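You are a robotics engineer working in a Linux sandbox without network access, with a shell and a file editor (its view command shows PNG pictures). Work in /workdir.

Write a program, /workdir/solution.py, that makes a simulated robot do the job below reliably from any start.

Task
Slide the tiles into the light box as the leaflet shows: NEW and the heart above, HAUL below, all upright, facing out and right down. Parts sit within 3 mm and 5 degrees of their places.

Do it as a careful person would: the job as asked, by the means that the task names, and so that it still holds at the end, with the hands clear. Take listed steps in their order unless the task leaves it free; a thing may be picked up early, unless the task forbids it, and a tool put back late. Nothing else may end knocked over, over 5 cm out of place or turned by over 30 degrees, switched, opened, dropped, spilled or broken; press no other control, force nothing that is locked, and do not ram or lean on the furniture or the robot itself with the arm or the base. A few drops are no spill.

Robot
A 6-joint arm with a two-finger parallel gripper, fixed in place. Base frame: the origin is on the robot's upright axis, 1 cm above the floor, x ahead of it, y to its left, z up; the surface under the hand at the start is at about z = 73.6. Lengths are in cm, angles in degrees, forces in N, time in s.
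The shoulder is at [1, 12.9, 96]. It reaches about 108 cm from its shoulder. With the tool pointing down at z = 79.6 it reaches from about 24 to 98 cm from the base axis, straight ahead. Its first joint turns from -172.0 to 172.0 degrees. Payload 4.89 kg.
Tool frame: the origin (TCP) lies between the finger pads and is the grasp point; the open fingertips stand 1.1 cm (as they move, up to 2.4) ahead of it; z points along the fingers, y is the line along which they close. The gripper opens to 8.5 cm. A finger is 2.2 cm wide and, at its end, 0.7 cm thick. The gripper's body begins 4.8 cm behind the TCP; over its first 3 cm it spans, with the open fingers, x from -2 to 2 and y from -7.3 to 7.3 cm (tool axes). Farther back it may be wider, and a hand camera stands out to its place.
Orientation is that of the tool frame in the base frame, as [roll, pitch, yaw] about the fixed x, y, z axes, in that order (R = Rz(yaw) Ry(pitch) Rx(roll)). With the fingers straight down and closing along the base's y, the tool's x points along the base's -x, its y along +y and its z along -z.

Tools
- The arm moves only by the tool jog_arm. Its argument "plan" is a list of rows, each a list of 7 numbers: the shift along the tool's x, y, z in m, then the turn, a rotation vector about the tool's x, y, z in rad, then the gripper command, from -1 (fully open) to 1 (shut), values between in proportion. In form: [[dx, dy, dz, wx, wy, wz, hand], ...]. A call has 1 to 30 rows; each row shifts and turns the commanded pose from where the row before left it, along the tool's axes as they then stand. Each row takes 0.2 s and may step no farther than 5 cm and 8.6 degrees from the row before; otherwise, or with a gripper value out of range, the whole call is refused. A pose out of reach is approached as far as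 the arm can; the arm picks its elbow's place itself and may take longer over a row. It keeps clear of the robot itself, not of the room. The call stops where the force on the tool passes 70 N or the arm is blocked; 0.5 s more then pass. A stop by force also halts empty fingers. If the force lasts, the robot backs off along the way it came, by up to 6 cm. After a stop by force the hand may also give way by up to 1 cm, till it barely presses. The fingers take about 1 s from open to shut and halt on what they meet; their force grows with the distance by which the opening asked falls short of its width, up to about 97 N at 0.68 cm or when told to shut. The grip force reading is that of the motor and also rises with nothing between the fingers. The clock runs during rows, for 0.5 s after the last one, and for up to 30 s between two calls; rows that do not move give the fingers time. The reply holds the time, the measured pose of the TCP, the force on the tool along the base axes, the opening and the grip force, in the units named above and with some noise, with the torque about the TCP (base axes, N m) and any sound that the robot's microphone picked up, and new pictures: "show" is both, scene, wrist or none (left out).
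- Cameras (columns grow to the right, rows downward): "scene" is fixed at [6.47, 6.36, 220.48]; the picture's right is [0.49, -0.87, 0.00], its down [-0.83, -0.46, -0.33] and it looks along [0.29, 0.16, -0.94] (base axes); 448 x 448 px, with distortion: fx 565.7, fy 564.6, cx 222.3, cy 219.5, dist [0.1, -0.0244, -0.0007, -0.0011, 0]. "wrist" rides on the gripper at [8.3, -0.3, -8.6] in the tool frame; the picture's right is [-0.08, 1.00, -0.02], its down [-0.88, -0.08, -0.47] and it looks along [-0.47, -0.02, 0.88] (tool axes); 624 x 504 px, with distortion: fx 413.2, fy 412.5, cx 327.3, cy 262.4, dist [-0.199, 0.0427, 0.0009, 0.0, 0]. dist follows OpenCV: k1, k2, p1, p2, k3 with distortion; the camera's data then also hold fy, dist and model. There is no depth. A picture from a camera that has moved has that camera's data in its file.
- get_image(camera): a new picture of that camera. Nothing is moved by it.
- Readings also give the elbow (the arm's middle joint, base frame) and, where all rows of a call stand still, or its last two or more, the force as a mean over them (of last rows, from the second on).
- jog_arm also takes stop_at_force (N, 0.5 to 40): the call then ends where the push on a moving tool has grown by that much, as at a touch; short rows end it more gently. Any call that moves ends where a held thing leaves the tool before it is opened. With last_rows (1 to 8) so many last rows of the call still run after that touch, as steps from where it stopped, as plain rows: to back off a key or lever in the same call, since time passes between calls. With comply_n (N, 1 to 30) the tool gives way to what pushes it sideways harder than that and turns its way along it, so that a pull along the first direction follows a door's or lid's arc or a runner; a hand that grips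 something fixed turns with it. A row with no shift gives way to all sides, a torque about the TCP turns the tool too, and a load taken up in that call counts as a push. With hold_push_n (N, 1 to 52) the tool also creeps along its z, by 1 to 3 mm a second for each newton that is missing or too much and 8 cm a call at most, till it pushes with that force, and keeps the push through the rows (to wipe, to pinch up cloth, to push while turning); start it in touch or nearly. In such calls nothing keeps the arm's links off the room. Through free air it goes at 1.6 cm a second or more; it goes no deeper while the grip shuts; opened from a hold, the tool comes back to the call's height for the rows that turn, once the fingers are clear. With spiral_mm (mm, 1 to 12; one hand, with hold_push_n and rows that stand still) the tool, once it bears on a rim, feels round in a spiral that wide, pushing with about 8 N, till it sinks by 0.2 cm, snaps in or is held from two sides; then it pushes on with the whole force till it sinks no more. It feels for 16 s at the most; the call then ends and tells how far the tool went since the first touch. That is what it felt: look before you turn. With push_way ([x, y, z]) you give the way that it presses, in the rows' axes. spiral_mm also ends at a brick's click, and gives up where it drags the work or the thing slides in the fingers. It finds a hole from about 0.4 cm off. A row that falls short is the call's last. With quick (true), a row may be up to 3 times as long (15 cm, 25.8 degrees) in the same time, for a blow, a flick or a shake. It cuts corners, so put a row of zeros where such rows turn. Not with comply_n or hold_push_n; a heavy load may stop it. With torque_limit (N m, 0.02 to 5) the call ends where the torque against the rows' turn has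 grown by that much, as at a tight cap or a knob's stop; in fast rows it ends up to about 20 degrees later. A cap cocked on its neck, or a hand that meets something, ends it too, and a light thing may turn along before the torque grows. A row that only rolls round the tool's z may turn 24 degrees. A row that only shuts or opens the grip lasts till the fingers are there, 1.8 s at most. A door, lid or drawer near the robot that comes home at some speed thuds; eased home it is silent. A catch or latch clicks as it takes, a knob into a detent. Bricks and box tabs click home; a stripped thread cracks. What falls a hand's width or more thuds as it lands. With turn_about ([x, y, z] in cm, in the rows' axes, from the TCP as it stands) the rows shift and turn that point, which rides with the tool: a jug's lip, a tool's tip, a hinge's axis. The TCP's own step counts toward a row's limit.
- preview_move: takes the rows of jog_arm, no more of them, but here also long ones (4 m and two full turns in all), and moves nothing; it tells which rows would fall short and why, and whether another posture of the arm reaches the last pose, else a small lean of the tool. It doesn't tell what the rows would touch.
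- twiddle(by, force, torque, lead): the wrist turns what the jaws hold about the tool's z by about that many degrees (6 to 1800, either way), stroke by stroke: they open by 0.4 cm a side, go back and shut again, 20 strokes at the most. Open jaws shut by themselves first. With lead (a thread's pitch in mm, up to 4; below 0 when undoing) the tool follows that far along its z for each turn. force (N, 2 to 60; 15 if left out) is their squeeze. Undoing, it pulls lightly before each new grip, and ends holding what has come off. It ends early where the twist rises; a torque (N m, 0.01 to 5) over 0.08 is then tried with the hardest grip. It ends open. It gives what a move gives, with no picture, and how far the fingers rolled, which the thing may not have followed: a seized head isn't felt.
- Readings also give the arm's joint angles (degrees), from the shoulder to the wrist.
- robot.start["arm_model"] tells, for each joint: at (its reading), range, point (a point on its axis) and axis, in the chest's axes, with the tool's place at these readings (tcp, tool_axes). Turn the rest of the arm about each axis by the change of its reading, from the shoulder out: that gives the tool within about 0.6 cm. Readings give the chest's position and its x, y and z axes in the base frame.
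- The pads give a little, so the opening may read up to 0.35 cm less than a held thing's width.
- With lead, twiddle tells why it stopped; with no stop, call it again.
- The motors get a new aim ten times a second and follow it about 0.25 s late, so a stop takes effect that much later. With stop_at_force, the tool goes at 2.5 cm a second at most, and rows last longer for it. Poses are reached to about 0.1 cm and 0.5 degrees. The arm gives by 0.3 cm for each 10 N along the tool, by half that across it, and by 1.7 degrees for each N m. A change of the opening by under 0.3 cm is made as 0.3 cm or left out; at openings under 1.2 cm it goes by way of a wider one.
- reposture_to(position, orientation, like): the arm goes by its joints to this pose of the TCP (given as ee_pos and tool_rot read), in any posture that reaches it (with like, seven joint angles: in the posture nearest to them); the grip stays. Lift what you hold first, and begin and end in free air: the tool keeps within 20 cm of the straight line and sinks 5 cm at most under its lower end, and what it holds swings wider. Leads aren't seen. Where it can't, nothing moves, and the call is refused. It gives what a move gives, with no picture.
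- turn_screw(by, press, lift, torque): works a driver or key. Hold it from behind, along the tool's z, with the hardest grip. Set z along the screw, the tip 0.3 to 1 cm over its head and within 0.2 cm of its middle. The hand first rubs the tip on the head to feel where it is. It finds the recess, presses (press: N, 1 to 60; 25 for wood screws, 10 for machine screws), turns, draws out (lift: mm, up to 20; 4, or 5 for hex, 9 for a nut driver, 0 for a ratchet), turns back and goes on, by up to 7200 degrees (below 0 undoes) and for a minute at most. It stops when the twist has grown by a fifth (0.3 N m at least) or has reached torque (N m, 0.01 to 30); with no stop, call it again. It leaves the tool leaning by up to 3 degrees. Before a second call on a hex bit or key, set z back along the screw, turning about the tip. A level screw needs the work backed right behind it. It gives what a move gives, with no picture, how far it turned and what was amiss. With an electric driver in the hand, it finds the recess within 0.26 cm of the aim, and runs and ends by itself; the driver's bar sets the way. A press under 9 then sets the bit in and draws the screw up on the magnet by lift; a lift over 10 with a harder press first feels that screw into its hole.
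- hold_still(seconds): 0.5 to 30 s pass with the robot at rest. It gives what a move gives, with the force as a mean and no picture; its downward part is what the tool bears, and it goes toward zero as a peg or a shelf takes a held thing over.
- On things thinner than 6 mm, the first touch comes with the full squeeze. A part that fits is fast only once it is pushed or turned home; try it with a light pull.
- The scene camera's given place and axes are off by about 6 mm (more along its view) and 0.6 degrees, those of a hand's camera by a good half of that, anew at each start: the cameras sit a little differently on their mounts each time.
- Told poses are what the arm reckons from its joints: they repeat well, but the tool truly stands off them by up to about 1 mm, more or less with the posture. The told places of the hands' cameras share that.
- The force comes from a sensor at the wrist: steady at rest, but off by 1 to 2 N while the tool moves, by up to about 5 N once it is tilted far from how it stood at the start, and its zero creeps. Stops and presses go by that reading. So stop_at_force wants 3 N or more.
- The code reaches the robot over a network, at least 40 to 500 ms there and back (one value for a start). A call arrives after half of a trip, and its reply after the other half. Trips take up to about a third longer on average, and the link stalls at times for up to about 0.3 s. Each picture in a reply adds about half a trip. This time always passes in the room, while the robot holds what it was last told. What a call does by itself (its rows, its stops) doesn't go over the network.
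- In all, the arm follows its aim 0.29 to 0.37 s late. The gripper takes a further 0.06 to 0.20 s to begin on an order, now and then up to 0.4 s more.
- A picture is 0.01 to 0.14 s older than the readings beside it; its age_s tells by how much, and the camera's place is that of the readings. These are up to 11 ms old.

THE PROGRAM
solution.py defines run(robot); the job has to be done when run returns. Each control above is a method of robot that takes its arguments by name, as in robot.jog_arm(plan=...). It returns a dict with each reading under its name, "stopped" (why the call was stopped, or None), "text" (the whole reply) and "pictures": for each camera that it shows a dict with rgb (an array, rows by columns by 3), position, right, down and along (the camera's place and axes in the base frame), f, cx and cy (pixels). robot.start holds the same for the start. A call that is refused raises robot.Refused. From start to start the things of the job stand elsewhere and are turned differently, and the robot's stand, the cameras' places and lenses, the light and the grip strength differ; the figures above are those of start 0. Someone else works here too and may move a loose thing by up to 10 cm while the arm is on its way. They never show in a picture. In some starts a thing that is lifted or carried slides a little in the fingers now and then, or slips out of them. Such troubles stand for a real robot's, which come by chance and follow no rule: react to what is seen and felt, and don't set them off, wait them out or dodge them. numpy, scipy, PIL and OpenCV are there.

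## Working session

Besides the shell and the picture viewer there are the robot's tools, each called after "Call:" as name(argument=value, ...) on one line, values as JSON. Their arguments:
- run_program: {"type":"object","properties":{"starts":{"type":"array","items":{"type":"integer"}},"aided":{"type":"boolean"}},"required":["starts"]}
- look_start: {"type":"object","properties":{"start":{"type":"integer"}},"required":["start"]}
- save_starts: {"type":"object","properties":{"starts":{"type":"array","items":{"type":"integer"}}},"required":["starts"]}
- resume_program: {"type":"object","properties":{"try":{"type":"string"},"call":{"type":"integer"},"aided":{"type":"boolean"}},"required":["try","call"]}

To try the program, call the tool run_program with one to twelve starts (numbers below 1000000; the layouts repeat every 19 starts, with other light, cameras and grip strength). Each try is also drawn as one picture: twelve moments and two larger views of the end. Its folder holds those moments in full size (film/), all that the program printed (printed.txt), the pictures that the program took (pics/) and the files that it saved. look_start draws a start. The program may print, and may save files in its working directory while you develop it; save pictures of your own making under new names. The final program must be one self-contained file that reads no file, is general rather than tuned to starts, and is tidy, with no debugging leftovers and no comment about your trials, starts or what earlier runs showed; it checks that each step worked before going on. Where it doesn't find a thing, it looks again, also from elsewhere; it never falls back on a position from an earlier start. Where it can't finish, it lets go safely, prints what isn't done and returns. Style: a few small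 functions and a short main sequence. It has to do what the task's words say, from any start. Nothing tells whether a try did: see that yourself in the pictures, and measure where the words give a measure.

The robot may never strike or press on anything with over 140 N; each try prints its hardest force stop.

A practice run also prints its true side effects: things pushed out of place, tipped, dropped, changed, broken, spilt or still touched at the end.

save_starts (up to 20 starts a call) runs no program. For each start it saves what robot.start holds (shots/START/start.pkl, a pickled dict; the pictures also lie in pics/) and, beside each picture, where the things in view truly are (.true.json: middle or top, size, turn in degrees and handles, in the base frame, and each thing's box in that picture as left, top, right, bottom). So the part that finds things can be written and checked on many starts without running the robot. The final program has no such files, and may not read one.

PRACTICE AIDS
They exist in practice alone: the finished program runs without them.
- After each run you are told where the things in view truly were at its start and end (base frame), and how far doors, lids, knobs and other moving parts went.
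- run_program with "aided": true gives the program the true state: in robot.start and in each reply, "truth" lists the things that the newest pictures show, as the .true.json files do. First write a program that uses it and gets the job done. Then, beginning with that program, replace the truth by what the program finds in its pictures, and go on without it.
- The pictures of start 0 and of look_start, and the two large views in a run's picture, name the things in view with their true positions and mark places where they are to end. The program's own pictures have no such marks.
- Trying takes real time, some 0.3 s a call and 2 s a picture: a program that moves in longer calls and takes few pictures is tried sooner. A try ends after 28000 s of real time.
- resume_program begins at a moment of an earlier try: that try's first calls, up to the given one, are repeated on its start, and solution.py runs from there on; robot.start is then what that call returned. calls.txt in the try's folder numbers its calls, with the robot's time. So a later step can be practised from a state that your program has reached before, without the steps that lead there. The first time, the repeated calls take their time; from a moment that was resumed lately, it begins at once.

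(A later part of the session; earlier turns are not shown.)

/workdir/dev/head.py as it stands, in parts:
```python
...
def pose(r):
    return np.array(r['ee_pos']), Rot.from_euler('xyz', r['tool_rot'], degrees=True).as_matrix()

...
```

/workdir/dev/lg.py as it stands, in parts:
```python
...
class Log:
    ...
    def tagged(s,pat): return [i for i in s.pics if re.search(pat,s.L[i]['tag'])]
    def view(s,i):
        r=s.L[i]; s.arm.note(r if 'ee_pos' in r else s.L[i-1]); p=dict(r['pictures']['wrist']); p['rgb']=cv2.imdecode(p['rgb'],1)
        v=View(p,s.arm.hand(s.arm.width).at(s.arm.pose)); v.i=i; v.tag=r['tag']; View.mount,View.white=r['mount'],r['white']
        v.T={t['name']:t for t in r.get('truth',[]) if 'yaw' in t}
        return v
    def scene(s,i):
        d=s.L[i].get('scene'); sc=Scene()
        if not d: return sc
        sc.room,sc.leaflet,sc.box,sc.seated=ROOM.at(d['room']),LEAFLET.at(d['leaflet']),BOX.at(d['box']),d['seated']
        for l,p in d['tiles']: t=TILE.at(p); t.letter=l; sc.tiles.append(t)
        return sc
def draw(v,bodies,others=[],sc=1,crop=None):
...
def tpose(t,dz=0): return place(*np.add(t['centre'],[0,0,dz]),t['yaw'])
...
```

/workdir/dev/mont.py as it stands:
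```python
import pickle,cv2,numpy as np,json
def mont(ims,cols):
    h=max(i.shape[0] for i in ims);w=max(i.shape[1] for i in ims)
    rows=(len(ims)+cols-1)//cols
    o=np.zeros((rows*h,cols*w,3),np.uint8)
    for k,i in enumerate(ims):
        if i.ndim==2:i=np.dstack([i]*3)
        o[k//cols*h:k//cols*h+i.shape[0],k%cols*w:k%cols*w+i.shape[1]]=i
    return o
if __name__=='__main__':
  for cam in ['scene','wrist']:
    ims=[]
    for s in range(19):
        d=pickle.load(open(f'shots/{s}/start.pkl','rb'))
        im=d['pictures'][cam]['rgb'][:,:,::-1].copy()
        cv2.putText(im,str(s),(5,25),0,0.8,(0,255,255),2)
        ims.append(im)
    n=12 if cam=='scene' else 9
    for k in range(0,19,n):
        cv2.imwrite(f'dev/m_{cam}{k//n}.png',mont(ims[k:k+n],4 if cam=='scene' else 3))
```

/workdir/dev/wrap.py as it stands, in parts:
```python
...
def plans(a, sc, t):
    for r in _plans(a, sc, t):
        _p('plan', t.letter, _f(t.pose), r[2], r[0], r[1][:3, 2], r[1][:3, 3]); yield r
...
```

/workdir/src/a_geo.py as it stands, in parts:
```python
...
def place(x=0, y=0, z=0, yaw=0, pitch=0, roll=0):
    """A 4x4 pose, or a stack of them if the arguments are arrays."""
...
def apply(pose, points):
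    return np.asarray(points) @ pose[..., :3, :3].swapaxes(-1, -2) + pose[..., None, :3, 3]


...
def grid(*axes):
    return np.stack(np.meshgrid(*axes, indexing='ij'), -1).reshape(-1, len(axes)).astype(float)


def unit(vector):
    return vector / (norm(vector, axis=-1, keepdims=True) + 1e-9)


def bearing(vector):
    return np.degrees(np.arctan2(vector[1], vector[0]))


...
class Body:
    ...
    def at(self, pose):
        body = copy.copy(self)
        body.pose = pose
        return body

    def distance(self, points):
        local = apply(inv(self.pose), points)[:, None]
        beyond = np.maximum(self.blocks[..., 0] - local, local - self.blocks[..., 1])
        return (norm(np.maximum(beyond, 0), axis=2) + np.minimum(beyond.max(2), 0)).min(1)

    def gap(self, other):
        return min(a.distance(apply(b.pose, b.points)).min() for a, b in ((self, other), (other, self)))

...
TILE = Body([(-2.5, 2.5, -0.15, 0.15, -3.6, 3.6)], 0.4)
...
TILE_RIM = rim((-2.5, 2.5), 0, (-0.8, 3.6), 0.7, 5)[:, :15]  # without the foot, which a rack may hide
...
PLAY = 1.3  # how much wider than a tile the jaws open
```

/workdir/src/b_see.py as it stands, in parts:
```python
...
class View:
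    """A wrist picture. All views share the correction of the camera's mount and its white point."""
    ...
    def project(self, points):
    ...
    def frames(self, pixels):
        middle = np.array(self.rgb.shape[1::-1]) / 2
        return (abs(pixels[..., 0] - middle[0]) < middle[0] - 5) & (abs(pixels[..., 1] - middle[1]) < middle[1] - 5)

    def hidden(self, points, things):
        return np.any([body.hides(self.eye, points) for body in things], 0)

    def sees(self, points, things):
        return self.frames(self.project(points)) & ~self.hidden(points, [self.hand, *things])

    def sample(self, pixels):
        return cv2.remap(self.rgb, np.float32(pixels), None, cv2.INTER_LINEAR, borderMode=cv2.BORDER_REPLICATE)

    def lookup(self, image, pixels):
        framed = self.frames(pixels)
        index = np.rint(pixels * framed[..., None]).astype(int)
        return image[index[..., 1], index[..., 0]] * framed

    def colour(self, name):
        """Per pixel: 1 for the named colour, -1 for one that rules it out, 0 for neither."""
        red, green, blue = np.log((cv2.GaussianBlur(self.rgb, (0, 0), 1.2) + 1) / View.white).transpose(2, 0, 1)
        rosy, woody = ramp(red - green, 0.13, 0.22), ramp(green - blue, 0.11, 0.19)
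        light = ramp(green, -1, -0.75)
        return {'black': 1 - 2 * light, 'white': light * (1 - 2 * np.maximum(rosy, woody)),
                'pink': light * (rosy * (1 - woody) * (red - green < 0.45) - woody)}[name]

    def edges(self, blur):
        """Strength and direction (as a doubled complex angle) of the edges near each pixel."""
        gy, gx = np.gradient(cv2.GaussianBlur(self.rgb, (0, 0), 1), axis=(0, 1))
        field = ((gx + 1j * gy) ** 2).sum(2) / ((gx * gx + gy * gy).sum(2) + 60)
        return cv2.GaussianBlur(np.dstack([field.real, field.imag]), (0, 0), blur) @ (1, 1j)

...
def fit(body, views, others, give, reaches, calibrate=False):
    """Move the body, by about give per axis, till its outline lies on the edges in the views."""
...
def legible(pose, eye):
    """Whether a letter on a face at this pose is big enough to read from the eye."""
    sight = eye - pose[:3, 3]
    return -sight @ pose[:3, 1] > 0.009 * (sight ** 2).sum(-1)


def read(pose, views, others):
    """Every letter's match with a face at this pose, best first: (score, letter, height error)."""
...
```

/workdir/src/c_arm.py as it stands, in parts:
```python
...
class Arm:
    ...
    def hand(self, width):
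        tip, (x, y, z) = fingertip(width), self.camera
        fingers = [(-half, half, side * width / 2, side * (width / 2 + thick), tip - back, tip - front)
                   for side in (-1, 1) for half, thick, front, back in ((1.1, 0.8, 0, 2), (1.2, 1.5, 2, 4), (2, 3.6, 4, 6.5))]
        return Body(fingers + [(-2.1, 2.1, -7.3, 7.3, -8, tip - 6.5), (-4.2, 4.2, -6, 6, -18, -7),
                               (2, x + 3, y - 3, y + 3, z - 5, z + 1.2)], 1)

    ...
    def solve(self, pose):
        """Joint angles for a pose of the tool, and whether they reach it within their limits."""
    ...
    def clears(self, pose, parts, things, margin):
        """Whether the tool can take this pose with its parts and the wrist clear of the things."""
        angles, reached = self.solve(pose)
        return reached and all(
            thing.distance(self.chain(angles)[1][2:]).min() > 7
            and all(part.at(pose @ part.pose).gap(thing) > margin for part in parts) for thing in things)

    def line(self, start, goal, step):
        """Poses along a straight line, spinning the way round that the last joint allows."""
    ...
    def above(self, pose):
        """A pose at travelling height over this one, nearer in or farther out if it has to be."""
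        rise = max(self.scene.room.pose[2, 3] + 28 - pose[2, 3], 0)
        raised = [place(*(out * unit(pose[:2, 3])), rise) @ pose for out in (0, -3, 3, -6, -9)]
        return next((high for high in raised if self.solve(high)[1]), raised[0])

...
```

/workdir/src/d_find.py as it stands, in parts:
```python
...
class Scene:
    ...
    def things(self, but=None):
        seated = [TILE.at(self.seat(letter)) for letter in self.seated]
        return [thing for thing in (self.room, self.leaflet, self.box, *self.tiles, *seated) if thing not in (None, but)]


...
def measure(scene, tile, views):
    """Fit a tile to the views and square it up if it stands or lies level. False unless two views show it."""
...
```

View /workdir/dev/a.png

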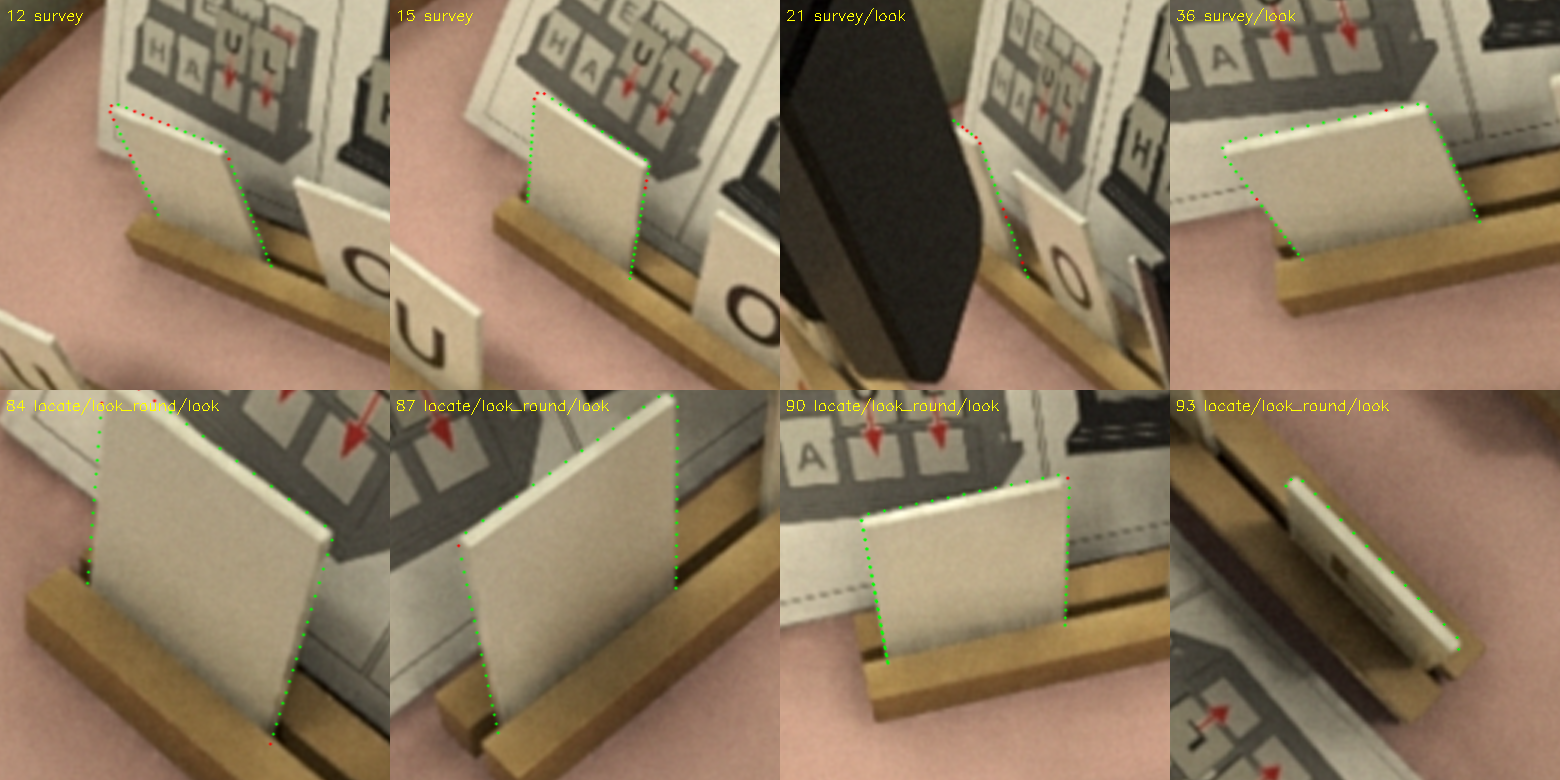

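```bash
cd /workdir && ls runs | grep -E '^01[012]' | tr '\n' ' '; cat > dev/c1.py <<'E'
import sys; sys.path[:0]=['/workdir/dev']
from lg import *
for run in sorted(glob.glob('/workdir/runs/012*')):
    G=Log(os.path.basename(run)); ids=G.tagged('survey'); k=[i for i in G.pics if i>ids[-1]][0]
    V=[G.view(i) for i in ids]; S=G.scene(k); G.view(k)
    T={n:t for v in V for n,t in v.T.items() if 'tile' in n}; tiles=[TILE.at(tpose(t)) for t in T.values()]
    rows=[];desk=[];pink=[];rack=[]
    for v in V:
        L=np.log((cv2.GaussianBlur(v.rgb,(0,0),1.2)+1)/View.white)
        def col(p,but=None):
            ok=v.sees(p,[x for x in S.things()[:3]+tiles if x is not but]); px=np.rint(v.project(p[ok])).astype(int); c=L[px[:,1],px[:,0]]
            return np.c_[c[:,0]-c[:,1],c[:,1]-c[:,2],c[:,1]]
        for t in tiles:
            if abs(unit(v.eye-t.pose[:3,3])@t.pose[:3,1])>0.25:
                c=col(apply(t.pose,grid((-1.7,0,1.7),0,2.6)),t)
                if len(c)==3: rows.append(c.mean(0))
        desk.append(col(apply(S.room.pose,grid(range(-50,50,3),range(-38,-22,3),-0.8))))
        pink.append(col(apply(S.room.pose,grid([-55,-50,0,3,30,40,50],(-16,-10,0),0))))
    q=lambda a:np.percentile(np.vstack(a),[2,50,98],axis=0).T.round(2).tolist()
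    print(G.run,View.white.round(),'\n tile',q(rows),'\n desk',q(desk),'\n pink',q(pink))
E
python3 dev/c1.py
```

```text
010_start1 010_start10 010_start15 010_start5 010_start6 010_start8 011_start1 011_start10 011_start15 011_start17 011_start5 011_start8 012_start1 012_start10 012_start15 012_start17 012_start2 012_start3 012_start5 012_start8 012_start1 [245. 225. 223.] 
 tile [[0.03, 0.05, 0.08], [-0.0, 0.01, 0.05], [-0.55, -0.28, -0.18]] 
 desk [[0.15, 0.23, 0.29], [0.14, 0.33, 0.41], [-0.81, -0.49, -0.3]] 
 pink [[0.18, 0.21, 0.25], [-0.03, -0.01, 0.03], [-1.05, -0.56, -0.24]]
012_start10 [200. 200. 167.] 
 tile [[0.03, 0.05, 0.08], [0.03, 0.05, 0.07], [-0.43, -0.25, -0.1]] 
 desk [[0.05, 0.08, 0.12], [0.2, 0.34, 0.43], [-0.54, -0.3, -0.16]] 
 pink [[0.19, 0.22, 0.26], [-0.03, -0.01, 0.0], [-0.65, -0.41, -0.22]]
012_start15 [217. 214. 186.] 
 tile [[0.07, 0.09, 0.12], [0.0, 0.03, 0.06], [-0.37, -0.24, -0.03]] 
 desk [[0.09, 0.15, 0.19], [0.36, 0.76, 0.98], [-0.78, -0.49, -0.18]] 
 pink [[0.23, 0.25, 0.28], [-0.02, 0.0, 0.03], [-0.69, -0.41, -0.17]]
012_start17 [225. 192. 175.] 
 tile [[0.03, 0.04, 0.07], [-0.0, 0.02, 0.05], [-0.46, -0.29, -0.1]] 
 desk [[0.12, 0.17, 0.22], [0.14, 0.21, 0.25], [-0.72, -0.48, -0.23]] 
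 pink [[0.18, 0.2, 0.23], [-0.02, 0.0, 0.02], [-0.64, -0.41, -0.18]]
012_start2 [225. 226. 206.] 
 tile [[0.04, 0.06, 0.09], [0.02, 0.04, 0.06], [-0.47, -0.29, -0.11]] 
 desk [[0.1, 0.15, 0.19], [0.1, 0.19, 0.24], [-0.76, -0.46, -0.22]] 
 pink [[0.21, 0.23, 0.26], [0.0, 0.02, 0.04], [-0.63, -0.42, -0.21]]
012_start3 [253. 227. 213.] 
 tile [[0.05, 0.06, 0.09], [0.02, 0.03, 0.07], [-0.46, -0.27, -0.14]] 
 desk [[0.08, 0.11, 0.16], [0.16, 0.29, 0.36], [-0.73, -0.43, -0.26]] 
 pink [[0.21, 0.23, 0.26], [0.0, 0.02, 0.05], [-0.73, -0.52, -0.24]]
012_start5 [235. 231. 218.] 
 tile [[0.04, 0.05, 0.09], [0.0, 0.01, 0.05], [-0.5, -0.27, -0.12]] 
 desk [[0.12, 0.18, 0.24], [0.14, 0.3, 0.38], [-0.67, -0.39, -0.16]] 
 pink [[0.2, 0.24, 0.29], [-0.08, -0.07, -0.05], [-0.97, -0.64, -0.28]]
012_start8 [211. 203. 175.] 
 tile [[0.04, 0.06, 0.08], [0.04, 0.07, 0.1], [-0.52, -0.28, -0.08]] 
 desk [[0.18, 0.28, 0.35], [0.12, 0.29, 0.35], [-0.75, -0.46, -0.25]] 
 pink [[0.19, 0.22, 0.24], [0.0, 0.02, 0.05], [-0.71, -0.42, -0.2]]
```

```bash
cd /workdir && cat > dev/c2.py <<'E'
import sys; sys.path[:0]=['/workdir/dev']
from lg import *
G=Log('012_start8')
ids=[i for i in G.pics if i<=37]; V=[G.view(i) for i in ids]; S=G.scene(42); G.view(42)
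T=tpose(G.view(36).T['letter e tile']); G.view(42)
V2=[G.view(i) for i in (84,87,90,93)]
for views in (V,V2):
    p=apply(T,[(0,0,2.6)])
    print([ (int(v.sees(p,S.things())[0]), round(float(v.lookup(v.colour('white'),v.project(p))[0]),2)) for v in views])
    print([round(float(t.distance(p)[0]),1) for t in S.things()])
    for v in views:
        pts=apply(T[None],TILE_RIM[:,None]); shown=v.frames(v.project(pts[0])).mean(1)*~v.hidden(T[None,:3,3],S.things())
        on,beside,within=v.project(pts); edge=-(v.lookup(v.edges(3),on)*(unit(beside-on)@(1,-1j))**2).real; inside=v.lookup(v.colour('white'),within)
        if shown[0]>0: print(v.i,shown,(inside*np.where(inside>0,edge,.3)).mean(1),inside.mean(),edge.mean())
ims=[]
for v in [V[3],V[4],V[-1]]+V2[:3]:
    c=v.colour('white'); ims.append(np.uint8(np.dstack([c*0+60,np.clip(c,0,1)*255,np.clip(-c,0,1)*255])*.5+v.rgb[...,::-1]*.5)[::-1,::-1])
cv2.imwrite('dev/a.png',cv2.resize(mont(ims,3),None,fx=.7,fy=.7))
E
python3 dev/c2.py
```

```text
[(0, -0.0), (0, -0.0), (0, -0.0), (1, 1.0), (1, 1.0), (0, -0.0), (0, 0.0), (0, -0.0), (0, -0.0), (0, 0.0), (0, -0.0), (1, 1.0)]
[5.1, 4.6, 24.0, 13.4, 5.5, 79.0, 86.9, 70.4, 12.0, 71.4, 8.3, 87.3]
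12 [1.] [0.32] 1.0 0.32459204929200847
15 [1.] [0.34] 1.0 0.33668293108864494
21 [1.] [0.11] 0.46666667 0.12531839506064502
36 [1.] [0.35] 1.0 0.3454484564867913
[(1, 1.0), (1, 1.0), (1, 1.0), (1, 1.0)]
[5.1, 4.6, 24.0, 13.4, 5.5, 79.0, 86.9, 70.4, 12.0, 71.4, 8.3, 87.3]
84 [1.] [0.38] 1.0 0.38286243917156054
87 [1.] [0.43] 1.0 0.4293386687900027
90 [1.] [0.33] 1.0 0.3330604399241694
93 [1.] [0.2] 0.4479193 0.21708103277093727
```

```bash
cd /workdir && grep -v '       ' runs/012_start8/trace.txt | awk '$2==37||$2==94' | cut -c1-180; cat dev/g2.py; ls dev; ls runs | wc -l; du -sh runs
```

```text
  68.2   37 measure (True, None, array([-27.01,  -4.49,   3.68,   0.  ,   0.  , 179.48]), [0.0, 0.0, 0.47, 0.82, 0.88, 0.8, 0.5, 0.74, 0.0, 0.0, 0.0, 0.84]) [0s]
  68.2   37 measure (True, None, array([-35.  ,  -4.49,   3.65,   0.  ,   0.  , 179.84]), [0.0, 0.0, 0.0, 0.84, 0.75, 0.61, 0.77, 0.48, 0.0, 0.0, 0.0, 0.81]) [0s]
  68.2   37 measure (True, None, array([ 38.51,  -6.45,   3.6 ,   0.  ,   0.  , 179.99]), [0.86, 0.79, 0.0, 0.0, 0.0, 0.0, 0.0, 0.0, 0.78, 0.84, 0.86, 0.0]) [0s]
  68.2   37 measure (False, None, array([-40.31,  -0.54,   3.72,   1.46,   4.45, 107.62]), [0.0, 0.0, 0.0, 0.06, 0.43, 0.0, 0.32, 0.0, 0.0, 0.0, 0.0, 0.16]) [1s]
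  68.2   37 measure (True, None, array([  46.47,   -6.47,    3.65,    0.  ,    0.  , -179.73]), [0.86, 0.86, 0.0, 0.0, 0.0, 0.0, 0.0, 0.0, 0.53, 0.86, 0.84, 0.0]) [1s]
  68.2   37 measure (True, None, array([ 29.8 ,  -8.89,   3.59,   0.  ,   0.  , 172.47]), [0.89, 0.89, 0.78, 0.0, 0.0, 0.0, 0.0, 0.0, 0.88, 0.88, 0.89, 0.0]) [1s]
  68.2   37 measure (False, None, array([-42.46,  -4.22,   3.4 ,  -1.8 ,  10.66, 161.93]), [0.0, 0.0, 0.0, 0.3, 0.33, 0.0, 0.22, 0.0, 0.0, 0.0, 0.0, 0.2]) [1s]
  68.2   37 measure (False, None, array([-38.75,  -2.28,   3.55,  -0.29,   4.15, 119.21]), [0.0, 0.0, 0.0, 0.38, 0.19, 0.0, 0.33, 0.0, 0.0, 0.0, 0.0, 0.07]) [1s]
  68.2   37 measure (False, None, array([-24.77,  -2.09,   2.71,   4.94,   1.14,  89.86]), [0.0, 0.0, 0.09, 0.19, 0.51, 0.13, 0.0, 0.09, 0.0, 0.0, 0.0, 0.1]) [1s]
  68.2   37 measure (True, None, array([-34.43, -15.75,   3.67,   0.  ,   0.  , 160.56]), [0.0, 0.0, 0.0, 0.86, 0.82, 0.0, 0.66, 0.62, 0.0, 0.0, 0.0, 0.85]) [1s]
  68.2   37 measure (True, None, array([ 30.49,   3.52,   3.59,   0.  ,   0.  , 179.7 ]), [0.85, 0.84, 0.83, 0.0, 0.0, 0.0, 0.0, 0.0, 0.79, 0.84, 0.86, 0.0]) [1s]
  68.2   37 measure (False, None, array([-16.  , -13.92,   4.05,  -3.35,  -0.59, 171.32]), [0.0, 0.0, 0.72, 0.69, 0.07, 0.33, 0.53, 0.21, 0.54, 0.0, 0.0, 0.37]) [1s]
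  68.2   37 measure (False, None, array([-50.4 ,  -0.65,   3.43,  12.27,   1.47, 123.94]), [0.0, 0.0, 0.0, 0.39, 0.02, 0.0, 0.06, 0.0, 0.0, 0.0, 0.0, 0.16]) [1s]
  68.2   37 measure (False, None, array([-29.58,  -1.89,   3.38,  -6.19,  -5.54,  98.38]), [0.0, 0.0, 0.24, 0.38, 0.36, 0.23, 0.26, 0.09, 0.0, 0.0, 0.0, 0.31]) [1s]
  68.2   37 measure (False, None, array([-40.29,  -0.55,   3.66,   6.44,   1.15, 117.63]), [0.0, 0.0, 0.0, 0.04, 0.19, 0.0, 0.35, 0.0, 0.0, 0.0, 0.0, 0.05]) [1s]
  68.2   37 measure (True, None, array([-42.97, -12.95,   3.64,   0.  ,   0.  , 179.58]), [0.0, 0.0, 0.0, 0.76, 0.86, 0.0, 0.41, 0.0, 0.0, 0.0, 0.0, 0.85]) [1s]
  68.2   37 measure (False, None, array([-40.39,  -2.49,   4.12,   9.58,   0.64,  88.99]), [0.0, 0.0, 0.0, 0.24, 0.38, 0.0, 0.22, 0.0, 0.0, 0.0, 0.0, 0.27]) [1s]
  68.2   37 measure (False, None, array([-24.93,  -1.34,   2.47,   5.49,  -0.66,  87.45]), [0.0, 0.0, 0.0, 0.11, 0.53, 0.11, 0.0, 0.33, 0.0, 0.0, 0.0, 0.21]) [1s]
  68.2   37 measure (False, None, array([-42.54,  -4.1 ,   3.29,  -2.3 ,   8.96, 163.11]), [0.0, 0.0, 0.0, 0.37, 0.35, 0.0, 0.24, 0.0, 0.0, 0.0, 0.0, 0.21]) [1s]
  68.2   37 measure (False, None, array([ -4.67, -16.05,   3.71,  -3.77,   2.09, 168.92]), [0.0, 0.0, 0.53, 0.0, 0.0, 0.67, 0.65, 0.3, 0.48, 0.0, 0.0, 0.0]) [1s]
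  68.2   37 measure (False, None, array([-42.39,  -4.14,   3.14,  -2.58,  14.72, 161.67]), [0.0, 0.0, 0.0, 0.34, 0.4, 0.0, 0.22, 0.0, 0.0, 0.0, 0.0, 0.17]) [1s]
  68.2   37 measure (True, None, array([  46.47,    3.5 ,    3.62,    0.  ,    0.  , -179.81]), [0.85, 0.85, 0.0, 0.0, 0.0, 0.0, 0.0, 0.0, 0.65, 0.86, 0.77, 0.0]) [1s]
  68.2   37 measure (False, None, array([-50.43,  -0.46,   3.75,  13.72,  -3.04, 124.2 ]), [0.0, 0.0, 0.0, 0.42, 0.05, 0.0, 0.05, 0.0, 0.0, 0.0, 0.0, 0.11]) [1s]
  68.2   37 measure (False, None, array([-8.95, -0.43,  3.6 ,  2.92,  7.7 , 92.35]), [0.0, 0.05, 0.11, 0.0, 0.0, 0.09, 0.13, 0.57, 0.0, 0.0, 0.0, 0.0]) [1s]
  68.2   37 survey (array([ -7.64, -11.61,   0.01,  -0.09,   0.04, -10.74]), array([-29.95,  -2.45,   0.85, -30.  ,  -0.15,  -0.26]), array([-0.2 ,  0.21, -0.16]), 'W(-27.0,-4.5,3.
 219.3   94 measure (True, 'O', array([-35.04,  -4.48,   3.72,   0.  ,   0.  ,   0.29]), [0.77, 0.84, 0.86, 0.8]) [0s]
 219.3   94 measure (True, 'heart', array([-34.48, -15.71,   3.73,   0.  ,   0.  , 160.43]), [0.2, 0.88, 0.84, 0.79]) [0s]
 219.3   94 measure (True, 'U', array([-43.01, -12.92,   3.71,   0.  ,   0.  ,   0.09]), [0.84, 0.79, 0.84, 0.84]) [0s]
 219.3   94 measure (False, None, array([ -44.19,   -4.74,    4.97, -113.29,   84.95, -112.6 ]), [0.28, 0.41, 0.41, 0.29]) [0s]
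 219.3   94 measure (False, None, array([-32.91,  -1.2 ,   2.84,  -0.47,  -2.12, 177.52]), [0.12, 0.22, 0.35, 0.48]) [0s]
 219.3   94 measure (False, None, array([-41.66,  -4.73,   4.87, 108.75,  82.71, -72.16]), [0.57, 0.49, 0.32, 0.31]) [0s]
 219.3   94 measure (False, None, array([ -46.84,   -1.69,    1.79,   -0.06,   81.25, -179.49]), [0.34, 0.12, 0.08, 0.06]) [0s]
 219.3   94 measure (False, None, array([ -45.83,   -0.99,    5.74,   22.18,   81.75, -160.69]), [0.31, 0.14, 0.44, 0.05]) [0s]
 219.3   94 measure (False, None, array([-37.64,  -0.43,   4.24,  27.57,   1.15, 175.2 ]), [0.23, 0.24, 0.32, 0.38]) [0s]
 219.3   94 measure (False, None, array([-44.91,  -3.35,   3.36,  99.08,  14.98,  98.07]), [0.05, 0.08, 0.08, 0.09]) [0s]
 219.3   94 measure (False, None, array([-45.05,  -2.54,   4.97,  95.07,  53.5 ,  92.72]), [0.46, 0.33, 0.38, 0.07]) [0s]
 219.3   94 measure (False, None, array([ -41.78,   -4.02,    3.82,   77.68,   84.22, -101.42]), [0.09, 0.35, 0.45, 0.26]) [0s]
 219.3   94 measure (False, None, array([-50.1 ,  -1.01,   5.28, 164.61,  86.75, -88.75]), [0.21, 0.26, 0.2, 0.11]) [0s]
 219.3   94 measure (False, None, array([ -40.13,    0.25,    5.45,    7.02,   -1.33, -101.84]), [0.2, 0.19, 0.07, 0.22]) [0s]
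 219.3   94 measure (False, None, array([-50.64,   0.34,   5.22,   2.49,   3.37, 104.17]), [0.2, 0.15, 0.52, 0.05]) [0s]
 219.3   94 measure (False, None, array([-48.01,   0.81,   6.06, 100.64,  31.19,  20.26]), [0.09, 0.24, 0.54, 0.1]) [0s]
 219.3   94 measure (False, None, array([ -48.85,   -2.1 ,    2.61, -171.94,   81.02, -174.83]), [0.26, 0.1, 0.12, 0.3]) [0s]
 219.3   94 measure (False, None, array([-29.26,  -4.29,   3.11,  80.95,  81.72, -86.79]), [0.11, 0.29, 0.31, 0.15]) [0s]
 219.3   94 look_round W(-27.0,-4.5,3.7) O(-35.0,-4.5,3.7) T(46.5,-6.5,3.6) A(29.8,-8.9,3.6) heart(-34.5,-15.7,3.7) H(30.5,3.5,3.6) U(-43.0,-12.9,3.7) L(46.5,3.5,3.6) [17s]
 219.3   94 choose ('E', None) [0s]
from lg import *
# build benchmark cases
cases=[]
for run in sorted(glob.glob('/workdir/runs/011_*')):
    if not os.path.exists(run+'/log.pkl'): continue
    G=Log(os.path.basename(run)); ids=G.tagged('look_round'); seen=[]
    for a,b in zip(ids,ids[1:]):
        if b-a>4: continue
        pa,pb=[np.array(G.L[i]['pictures']['wrist']['position']) for i in (a,b)]
        if abs(pa[2]-pb[2])>3 or any(norm(pa-s)<2 for s in seen): continue
        seen.append(pa); vs=[G.view(a),G.view(b)]; S=G.scene(a)
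        for t in S.tiles:
            if all(v.sees(apply(t.pose,TILE_RIM[2]),S.things(t)).all() for v in vs) and norm(pa-t.pose[:3,3])<36:
                T=[x for n,x in vs[0].T.items() if 'tile' in n and norm(x['centre']-t.pose[:3,3])<1 and x['tilt']==0]
                if T: cases.append((G.run,vs,S,t,T[0],View.mount,View.white))
print(len(cases))
for K,OFF in eval(sys.argv[1]):
    View.K,View.OFF=K,OFF; E=[];SU=[];OK=[];NEG=[]; rng=np.random.default_rng(0)
    for run,vs,S,t,T,View.mount,View.white in cases:
        p0=t.pose; P=tpose(T); t.pose=P@place(*rng.normal(size=6)*(.12,.12,.1,2,0,0))
        OK.append(measure(S,t,vs)); E.append(err(P,t.pose)); oth=S.things(t)+[RACKS.at(S.room.pose)]; SU.append([support(t,[v],oth) for v in vs])
        t.pose=P@place(*(unit(rng.normal(size=2))*rng.uniform(2,4)),0,rng.normal()*15); fit(t,vs,oth,(.5,.5,.3,4,2,2),(8,5,3)); 
        if min(norm(x['centre']-t.pose[:3,3]) for x in vs[0].T.values())>1: NEG.append(min(support(t,[v],oth) for v in vs))
        t.pose=p0
    E=np.array(E)[OK]; SU=np.array(SU).min(1)
    print(K,OFF,'ok %.3f'%np.mean(OK),'sup pct',np.percentile(SU[OK],[1,5,10,50]),'neg',np.percentile(NEG,[50,90,99,100]),'mean',E.mean(0)[:3],'rms',np.sqrt((E**2).mean(0)),'max',abs(E).max(0),flush=True)
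ims=[]
for run,vs,S,t,T,View.mount,View.white in cases:
    p0=t.pose; P=tpose(T); t.pose=P.copy(); ok=measure(S,t,vs); oth=S.things(t)+[RACKS.at(S.room.pose)]; e=err(P,t.pose)
    if not ok: fit(t,vs,oth,(.5,.5,.3,4,2,2),(8,5,3))
    if not ok or abs(e[2])>.3 or abs(e[3:5]).max()>1:
        print(run,vs[0].i,T['name'],ok,err(P,t.pose),[round(support(t,[v],oth),2) for v in vs]); ims+=[draw(v,[t],oth,2,(t.pose[:3,3],140)) for v in vs]
    t.pose=p0
cv2.imwrite('a.png',mont(ims[:30],6))
a.png
a12.png
a4.png
a8.png
aided.py
b.png
build.py
c.png
c1.py
c2.py
cache_009_start17
cache_010_start1
cache_010_start10
cache_010_start15
cache_010_start5
cache_010_start6
cache_010_start8
cal.pkl
e1.py
e2.py
e3.py
e4.py
e5.py
e6.py
e7.py
e8.py
e9.py
ev.py
f1.py
f2.py
f3.py
f4.py
g1.py
g2.py
g3.py
glyphs.pkl
head.py
kin.py
lg.py
lib.py
m0.npy
m003.npy
m_scene0.png
m_scene1.png
m_wrist0.png
m_wrist1.png
m_wrist2.png
mont.py
o1.txt
o2.txt
room.pkl
sh2.py
show.py
sub.py
t1.py
t2.py
t3.py
tiles.pkl
wrap.py
27
3.3G	runs
```

```bash
cd /workdir && cat > dev/c3.py <<'E'
import sys; sys.path[:0]=['/workdir/dev']
from lg import *
ims=[]
for run in ('012_start5','012_start1','012_start2','012_start15','012_start17','012_start10'):
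    G=Log(run); tr=open('/workdir/runs/%s/trace.txt'%run).read()
    for m in re.finditer(r'(\d+) inhand (\S+) \[(.*)\]',tr):
        i=int(m[1])-1; v=G.view(i); S=G.scene(i); a=np.array(m[3].split(),float); P=S.room.pose@place(*a[:3],*a[:2:-1])
        T=min((t for n,t in v.T.items() if 'tile' in n),key=lambda t:norm(t['centre']-P[:3,3]))
        t=TILE.at(P); fit(t,[v],[],(.5,.5,.5,3,3,5),(6,3,2,2))
        f=lambda P:np.round(np.r_[(inv(S.room.pose)@P)[:3,3],Rotation.from_matrix((inv(S.room.pose)@P)[:3,:3]).as_euler('xyz',degrees=True)],2)
        print(run,i,a,'refit',f(t.pose),'true',f(tpose(T))[:3],T['tilt'],'tool',(inv(P)@G.arm.pose)[:3,2])
        if abs(a[3])<20: ims.append(draw(v,[t],[],1.5,(P[:3,3],330)))
cv2.imwrite('/workdir/dev/a.png',mont(ims[:6],3))
E
python3 dev/c3.py
```

```text
012_start5 100 [ 18.81 -26.32  12.08  -5.69   1.96  -1.85] refit [ 18.17 -26.21  12.7   -5.87  12.76  -2.65] true [ 20.1  -27.46   4.83] 0 tool [ 0.04 -0.64 -0.77]
012_start5 143 [ 19.83 -26.77   9.96  -4.29   8.    -1.66] refit [ 19.14 -26.66  10.72  -4.76   5.99  -1.15] true [ 20.03 -27.53   4.83] 1 tool [ 0.12 -0.65 -0.75]
012_start5 270 [ 20.07 -26.55   3.84  -7.14   0.01   0.28] refit [ 20.07 -26.55   3.84  -7.12   0.01   0.28] true [ 20.15 -26.62   4.03] 7 tool [ 0.    0.89 -0.46]
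012_start5 327 [ 19.96 -27.02   1.52 -89.87   1.04   0.14] refit [ 19.96 -27.02   1.52 -89.86   1.09   0.15] true [ 20.13 -27.04   1.53] 89 tool [ 0.02  1.   -0.  ]
012_start5 351 [ 19.95 -26.38   4.26   3.39  -0.1   -0.62] refit [ 19.95 -26.39   4.26   3.43  -0.09  -0.46] true [ 20.09 -26.54   4.33] 2 tool [-0.    0.66 -0.75]
012_start5 387 [ 19.98 -26.5    4.9    1.08  -1.     0.16] refit [ 19.98 -26.51   4.9    1.18  -0.98   0.32] true [ 20.15 -26.62   4.93] 1 tool [-0.01  0.69 -0.72]
012_start5 492 [ 19.98 -27.46   4.95  -0.54   0.35   0.7 ] refit [ 19.99 -27.46   4.95  -0.59   0.35   0.77] true [ 20.04 -27.39   4.83] 180 tool [-0.   -0.7  -0.71]
012_start5 520 [ 19.95 -27.09   1.55 -88.32   0.96   0.46] refit [ 19.96 -27.09   1.56 -88.57   1.03   0.48] true [ 19.99 -27.03   1.73] 90 tool [0.01 0.73 0.69]
012_start5 545 [ 20.04 -26.45   4.92   2.24  -0.35   0.58] refit [ 20.04 -26.45   4.92   2.23  -0.43   0.56] true [ 20.15 -26.62   4.93] 1 tool [ 0.01  0.68 -0.73]
012_start5 581 [ 19.97 -26.47   4.89   2.35   0.34   0.36] refit [ 19.97 -26.49   4.89   2.51   0.36   0.34] true [ 20.09 -26.54   4.93] 0 tool [ 0.01  0.68 -0.73]
012_start2 181 [ 20.   -27.43   4.88  -0.23   0.34   0.03] refit [ 20.   -27.43   4.87  -0.17   0.33   0.04] true [ 19.98 -27.4    5.13] 1 tool [ 0.   -0.82 -0.58]
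012_start2 290 [ 19.88 -27.55   4.96  -0.8    0.66   0.65] refit [ 19.88 -27.56   4.96  -0.59   0.7    0.42] true [ 19.9  -27.46   4.83] 1 tool [-0.   -0.7  -0.72]
012_start15 109 [ 20.02 -26.79   1.38  89.95   0.24   0.22] refit [ 20.02 -26.79   1.38  89.99   0.23   0.25] true [ 19.86 -26.8    1.51] 90 tool [ 0.01 -1.    0.  ]
012_start15 136 [ 19.78 -26.6    5.68  -2.21   1.69  25.65] refit [ 19.78 -26.6    5.68  -2.29   1.72  25.61] true [ 19.93 -27.52   4.91] 179 tool [-0.28 -0.61 -0.74]
012_start15 180 [ 20.03 -27.48   4.86  -0.17   0.02   0.  ] refit [ 20.03 -27.48   4.86  -0.19   0.04  -0.01] true [ 20.01 -27.45   5.11] 180 tool [ 0.   -0.82 -0.58]
```

View /workdir/dev/a.png

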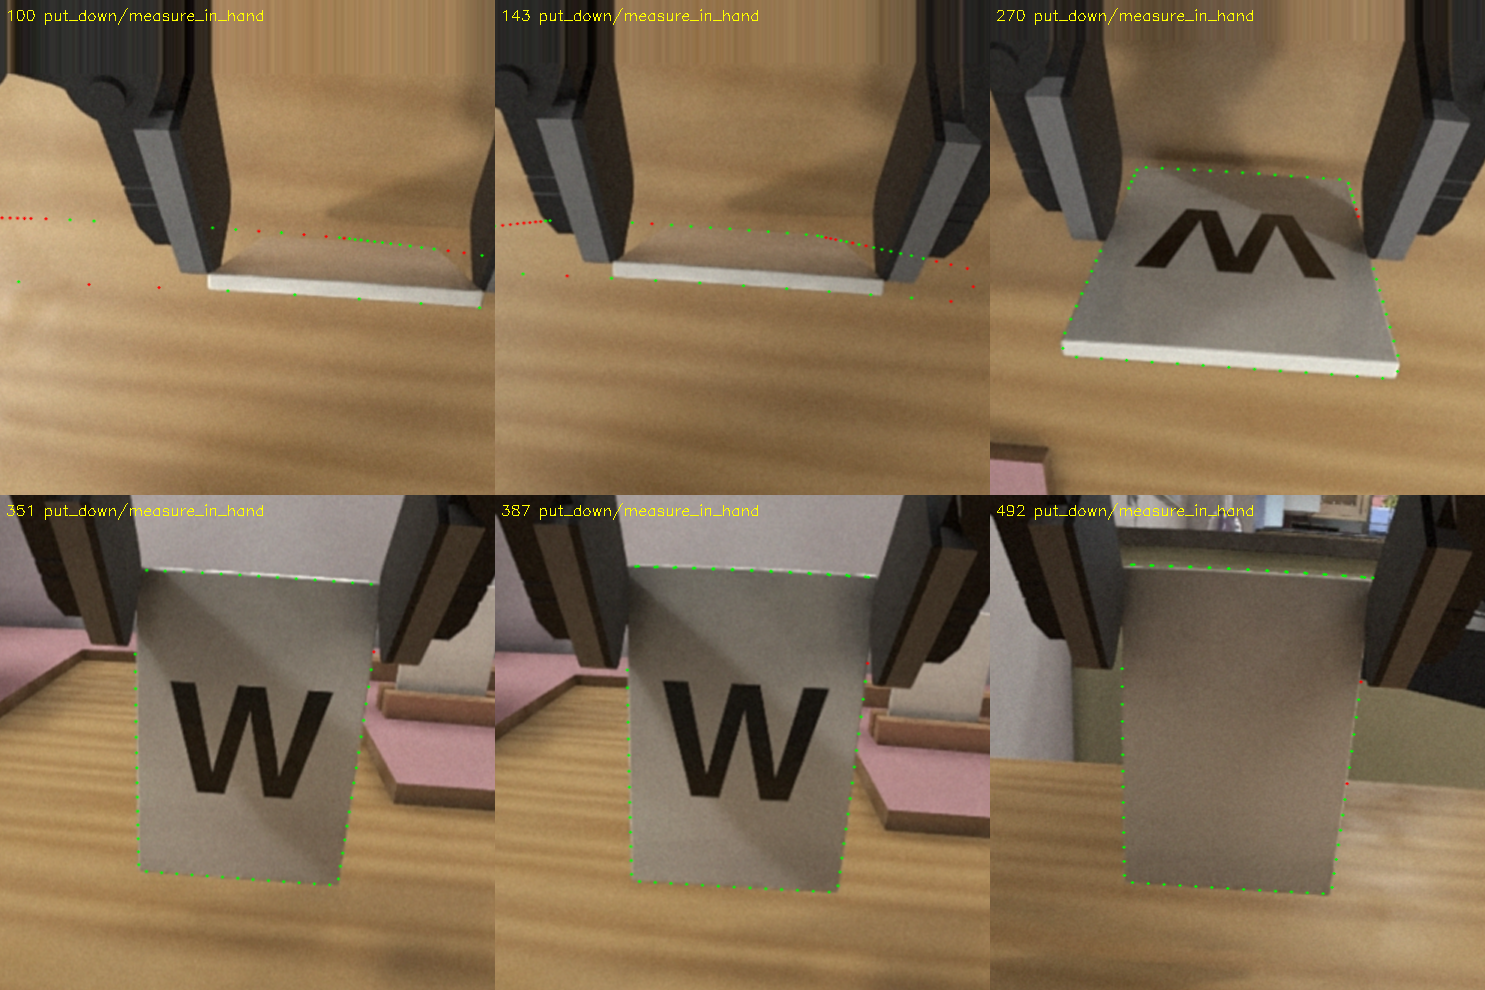

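```bash
cd /workdir && grep -n -B4 'way is not free' runs/012_start2/trace.txt | cut -c1-170 | head -24; echo; grep -h 'left the tool' runs/01[012]*/trace.txt | awk '{print $3,$4,$7,$18}' | sort | uniq -c | awk '{printf "%s | ",$0}'; python3 - <<'E'
import sys; sys.path[:0]=['/workdir/dev']
from lg import *
face = grid(np.arange(3.6, -3.61, -0.025), -0.15, np.arange(-2.5, 2.51, 0.025))[:, ::-1].reshape(289, 201, 3)
for run in ('012_start1','012_start10','012_start17','012_start2'):
  G=Log(run)
  for L in 'NH':
    ids=G.tagged('look_round'); done=0
    for a,b in zip(ids,ids[1:]):
        if b-a>4 or done: continue
        S=G.scene(a); t=[t for t in S.tiles if t.letter==L]
        if not t: continue
        t=t[0]; vs=[G.view(a),G.view(b)]; T=vs[0].T.get('letter %s tile'%L.lower())
        if T and T['tilt']==0 and all(legible(t.pose,v.eye) and norm(v.eye-t.pose[:3,3])<30 and v.sees(apply(t.pose,TILE_RIM[2]),S.things(t)).all() for v in vs) and measure(S,t,vs):
            for v in vs:
                p=v.sample(v.project(apply(t.pose,face)))[...,1]; p=p/np.percentile(p,85,axis=1,keepdims=True); m=(p<.6); m[:60]=0;m[-60:]=0;m[:,:20]=0;m[:,-20:]=0
                print('\n',run,L,face[m].mean(0)[[0,2]],end='')
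            done=1
E
```

```text
157- 257.3  113 measure (True, 'W', array([  46.49,    3.56,    3.73,    0.  ,    0.  , -179.87]), [0.86, 0.83]) [0s]
158- 257.3  113 look_round L(38.7,-8.6,3.6) O(-35.0,-4.5,3.7) H(-44.0,-6.7,3.7) U(-35.0,-13.0,3.8) A(-43.0,-13.0,3.7) W(46.5,3.6,3.7) T(46.5,-6.4,3.6) heart(30.5,-6.5,3.7
159- 257.3  113 plan W [  46.49    3.56    3.73    0.      0.   -179.87] True 0.3 [ 0.  0. -1.] [0. 0. 4.]
160- 260.1  113       pick/jaws/go 2 [86.46, 23.23, 92.93] [-171.8, 17.6, -151.8] [-0.2, -0.1, 0.7] 1.56   
161: 260.1  114 SETBACK the way is not free
--
171- 270.8  120 plan W [  46.49    3.52    3.77    0.      0.   -179.78] True 0.3 [ 0.  0. -1.] [0. 0. 4.]
172- 270.8  120 plan W [  46.49    3.52    3.77    0.      0.   -179.78] True 0.3 [-0.  0. -1.] [0. 0. 4.]
173- 270.8  120 plan W [  46.49    3.52    3.77    0.      0.   -179.78] False 0.3 [ 0.  0. -1.] [0. 0. 4.]
174- 273.5  120       pick/jaws/go 2 [86.56, 23.28, 92.97] [-171.7, 17.7, -151.7] [-0.1, 0.2, 0.5] 1.56   
175: 273.5  121 SETBACK the way is not free
--
233- 362.4  162 measure (True, None, array([ 20.02, -30.65,  -0.54,  90.  ,   0.  ,  -0.05]), [0.88, 0.89]) [0s]
234- 362.4  162 look_round L(38.7,-8.6,3.6) O(-35.0,-4.5,3.7) H(-44.0,-6.7,3.7) U(-35.0,-13.0,3.8) A(-43.0,-13.0,3.7) T(46.5,-6.4,3.6) heart(30.5,-6.5,3.7) None(20.0,-30.
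235- 362.4  162 plan None [ 20.02 -30.65  -0.54  90.     0.    -0.05] False 5 [ 0.   -0.82 -0.57] [0.   1.81 3.18]
236- 364.7  162       pick/jaws/go 2 [44.37, 13.56, 88.88] [-171.2, 17.9, -151.4] [-0.3, 0.2, -0.3] 6.31   
237: 364.7  163 SETBACK the way is not free
--
303- 469.4  212 measure (True, None, array([ 20.06, -30.58,  -0.56,  90.  ,   0.  ,  -0.16]), [0.88, 0.89]) [0s]
304- 469.4  212 look_round L(38.7,-8.6,3.6) O(-35.0,-4.5,3.7) H(-44.0,-6.7,3.7) U(-35.0,-13.0,3.8) A(-43.0,-13.0,3.7) T(46.5,-6.4,3.6) heart(30.4,-6.6,3.8) None(20.1,-30.
305- 469.4  212 plan None [ 20.06 -30.58  -0.56  90.     0.    -0.16] False 5 [ 0.   -0.82 -0.57] [0.   1.81 3.18]
306- 471.7  212       pick/jaws/go 2 [44.41, 13.65, 89.03] [-171.5, 17.6, -151.9] [0.2, 0.0, -0.3] 6.31   
307: 471.7  213 SETBACK the way is not free

      1 insert/travel 17 103.05] 12: |       1 insert/travel 17 98.59] 4: |       1 insert/travel 18 104.4] 12: |       1 insert/travel 19 103.04] 16: |       1 insert/travel 30 103.05] 8: |       1 insert/travel 30 103.14] 7: |       1 insert/travel 30 103.15] 12: |       1 insert/travel 30 103.6] 23: |       1 insert/travel 30 97.93] 4: |       1 pick/go 5 85.28] 5: |       1 pick/go 5 85.61] 5: |       1 pick/go 5 85.66] 5: |       1 pick/go 5 85.68] 5: |       1 pick/go 5 85.84] 5: |       1 pick/jaws/go 2 79.06] 2: |       1 pick/jaws/go 2 79.1] 2: |       1 put_down 26 94.7] 4: |       1 put_down 27 97.11] 5: |       1 put_down 28 102.46] 10: |       1 put_down 29 103.03] 11: | 
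 012_start10 N [-0. -0.]
 012_start10 N [ 0.03 -0.  ]
 012_start17 H [0. 0.]
 012_start17 H [0.01 0.03]
 012_start2 H [0.02 0.01]
 012_start2 H [ 0.1  -0.02]
```

```bash
cd /workdir && cat > dev/c4.py <<'E'
import sys; sys.path[:0]=['/workdir/dev']
from lg import *
G=Log('012_start2')
for i,L in ((112,'W'),(161,None)):
    v=G.view(i); S=G.scene(i); A=G.arm; A.scene=S; A.aim=A.pose
    t=[t for t in S.tiles if t.letter==L][0]
    w,tool,_=next(plans(A,S,t)); A.opening=A.width=w+PLAY; goal=t.pose@tool@place(z=-7)
    print(A.solve(goal),A.solve(t.pose@tool),A.solve(A.aim), goal[:3,3],A.limits.T)
    parts=[A.hand(A.width)]
    ends = [A.above(A.aim), A.above(goal)]
    hubs = [place(*(62 * unit(end[:2, 3])), end[2, 3], bearing(end[:, 1]) - 90, 180) for end in ends]
    for stops in ([], ends, [ends[0], *hubs, ends[1]]):
        poses = np.concatenate([A.line(a, b, 4) for a, b in zip([A.aim, *stops], [*stops, goal])])
        print(len(poses),[(k,p[:3,3].round(),A.solve(p)[0].round(),A.solve(p)[1],[j for j,x in enumerate(S.things()) if parts[0].at(p).gap(x)<1.2]) for k,p in enumerate(poses) if not A.clears(p,parts,S.things(),1.2)][:3])
E
python3 dev/c4.py
```

```text
(array([   6.37,   70.01,   15.88,   85.89,   90.  , -134.54]), True) (array([   6.37,   70.33,   25.47,   95.81,   90.  , -134.54]), True) (array([  7.33,  43.02,  68.88, 131.21,  91.53, -19.85]), True) [92.98 23.2  89.15] [[-160.  -13.   12.  -56. -160. -165.]
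 [ 160.  102.  154.  263.  160.  165.]]
18 [(11, array([91., 23., 90.]), array([   5.,   61.,   33.,   95.,   84., -102.]), True, [0]), (12, array([91., 23., 90.]), array([   5.,   63.,   29.,   92.,   85., -109.]), True, [0]), (13, array([92., 23., 90.]), array([   6.,   65.,   25.,   90.,   87., -115.]), True, [0])]
27 [(24, array([92., 23., 92.]), array([   6.,   65.,   22.,   86.,   90., -135.]), True, [0]), (25, array([93., 23., 89.]), array([   6.,   70.,   16.,   86.,   90., -135.]), True, [0]), (26, array([93., 23., 89.]), array([   6.,   70.,   16.,   86.,   90., -135.]), True, [0])]
41 [(38, array([92., 23., 92.]), array([   6.,   65.,   22.,   86.,   90., -135.]), True, [0]), (39, array([93., 23., 89.]), array([   6.,   70.,   16.,   86.,   90., -135.]), True, [0]), (40, array([93., 23., 89.]), array([   6.,   70.,   16.,   86.,   90., -135.]), True, [0])]
(array([-29.96,  10.5 , 153.29, 170.32,  55.54, -78.56]), True) (array([-22.47,  30.18, 149.65, 191.34,  56.71, -69.66]), True) (array([ -0.29,  -6.08, 146.07, 159.87,  89.27, -27.36]), True) [46.26  8.06 81.46] [[-160.  -13.   12.  -56. -160. -165.]
 [ 160.  102.  154.  263.  160.  165.]]
7 [(3, array([46., 10., 84.]), array([-21.,   4., 154., 174.,  65., -60.]), False, []), (4, array([46.,  9., 83.]), array([-26.,   7., 154., 173.,  60., -69.]), False, [])]
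19 [(1, array([44., 14., 96.]), array([ -0., -16., 140., 144.,  89., -27.]), False, []), (2, array([44., 14., 99.]), array([ -0., -20., 136., 137.,  89., -27.]), False, []), (3, array([ 44.,  14., 102.]), array([ -0., -22., 132., 130.,  89., -27.]), False, [])]
28 [(1, array([44., 14., 96.]), array([ -0., -16., 140., 144.,  89., -27.]), False, []), (2, array([44., 14., 99.]), array([ -0., -20., 136., 137.,  89., -27.]), False, []), (3, array([ 44.,  14., 102.]), array([ -0., -22., 132., 130.,  89., -27.]), False, [])]
```

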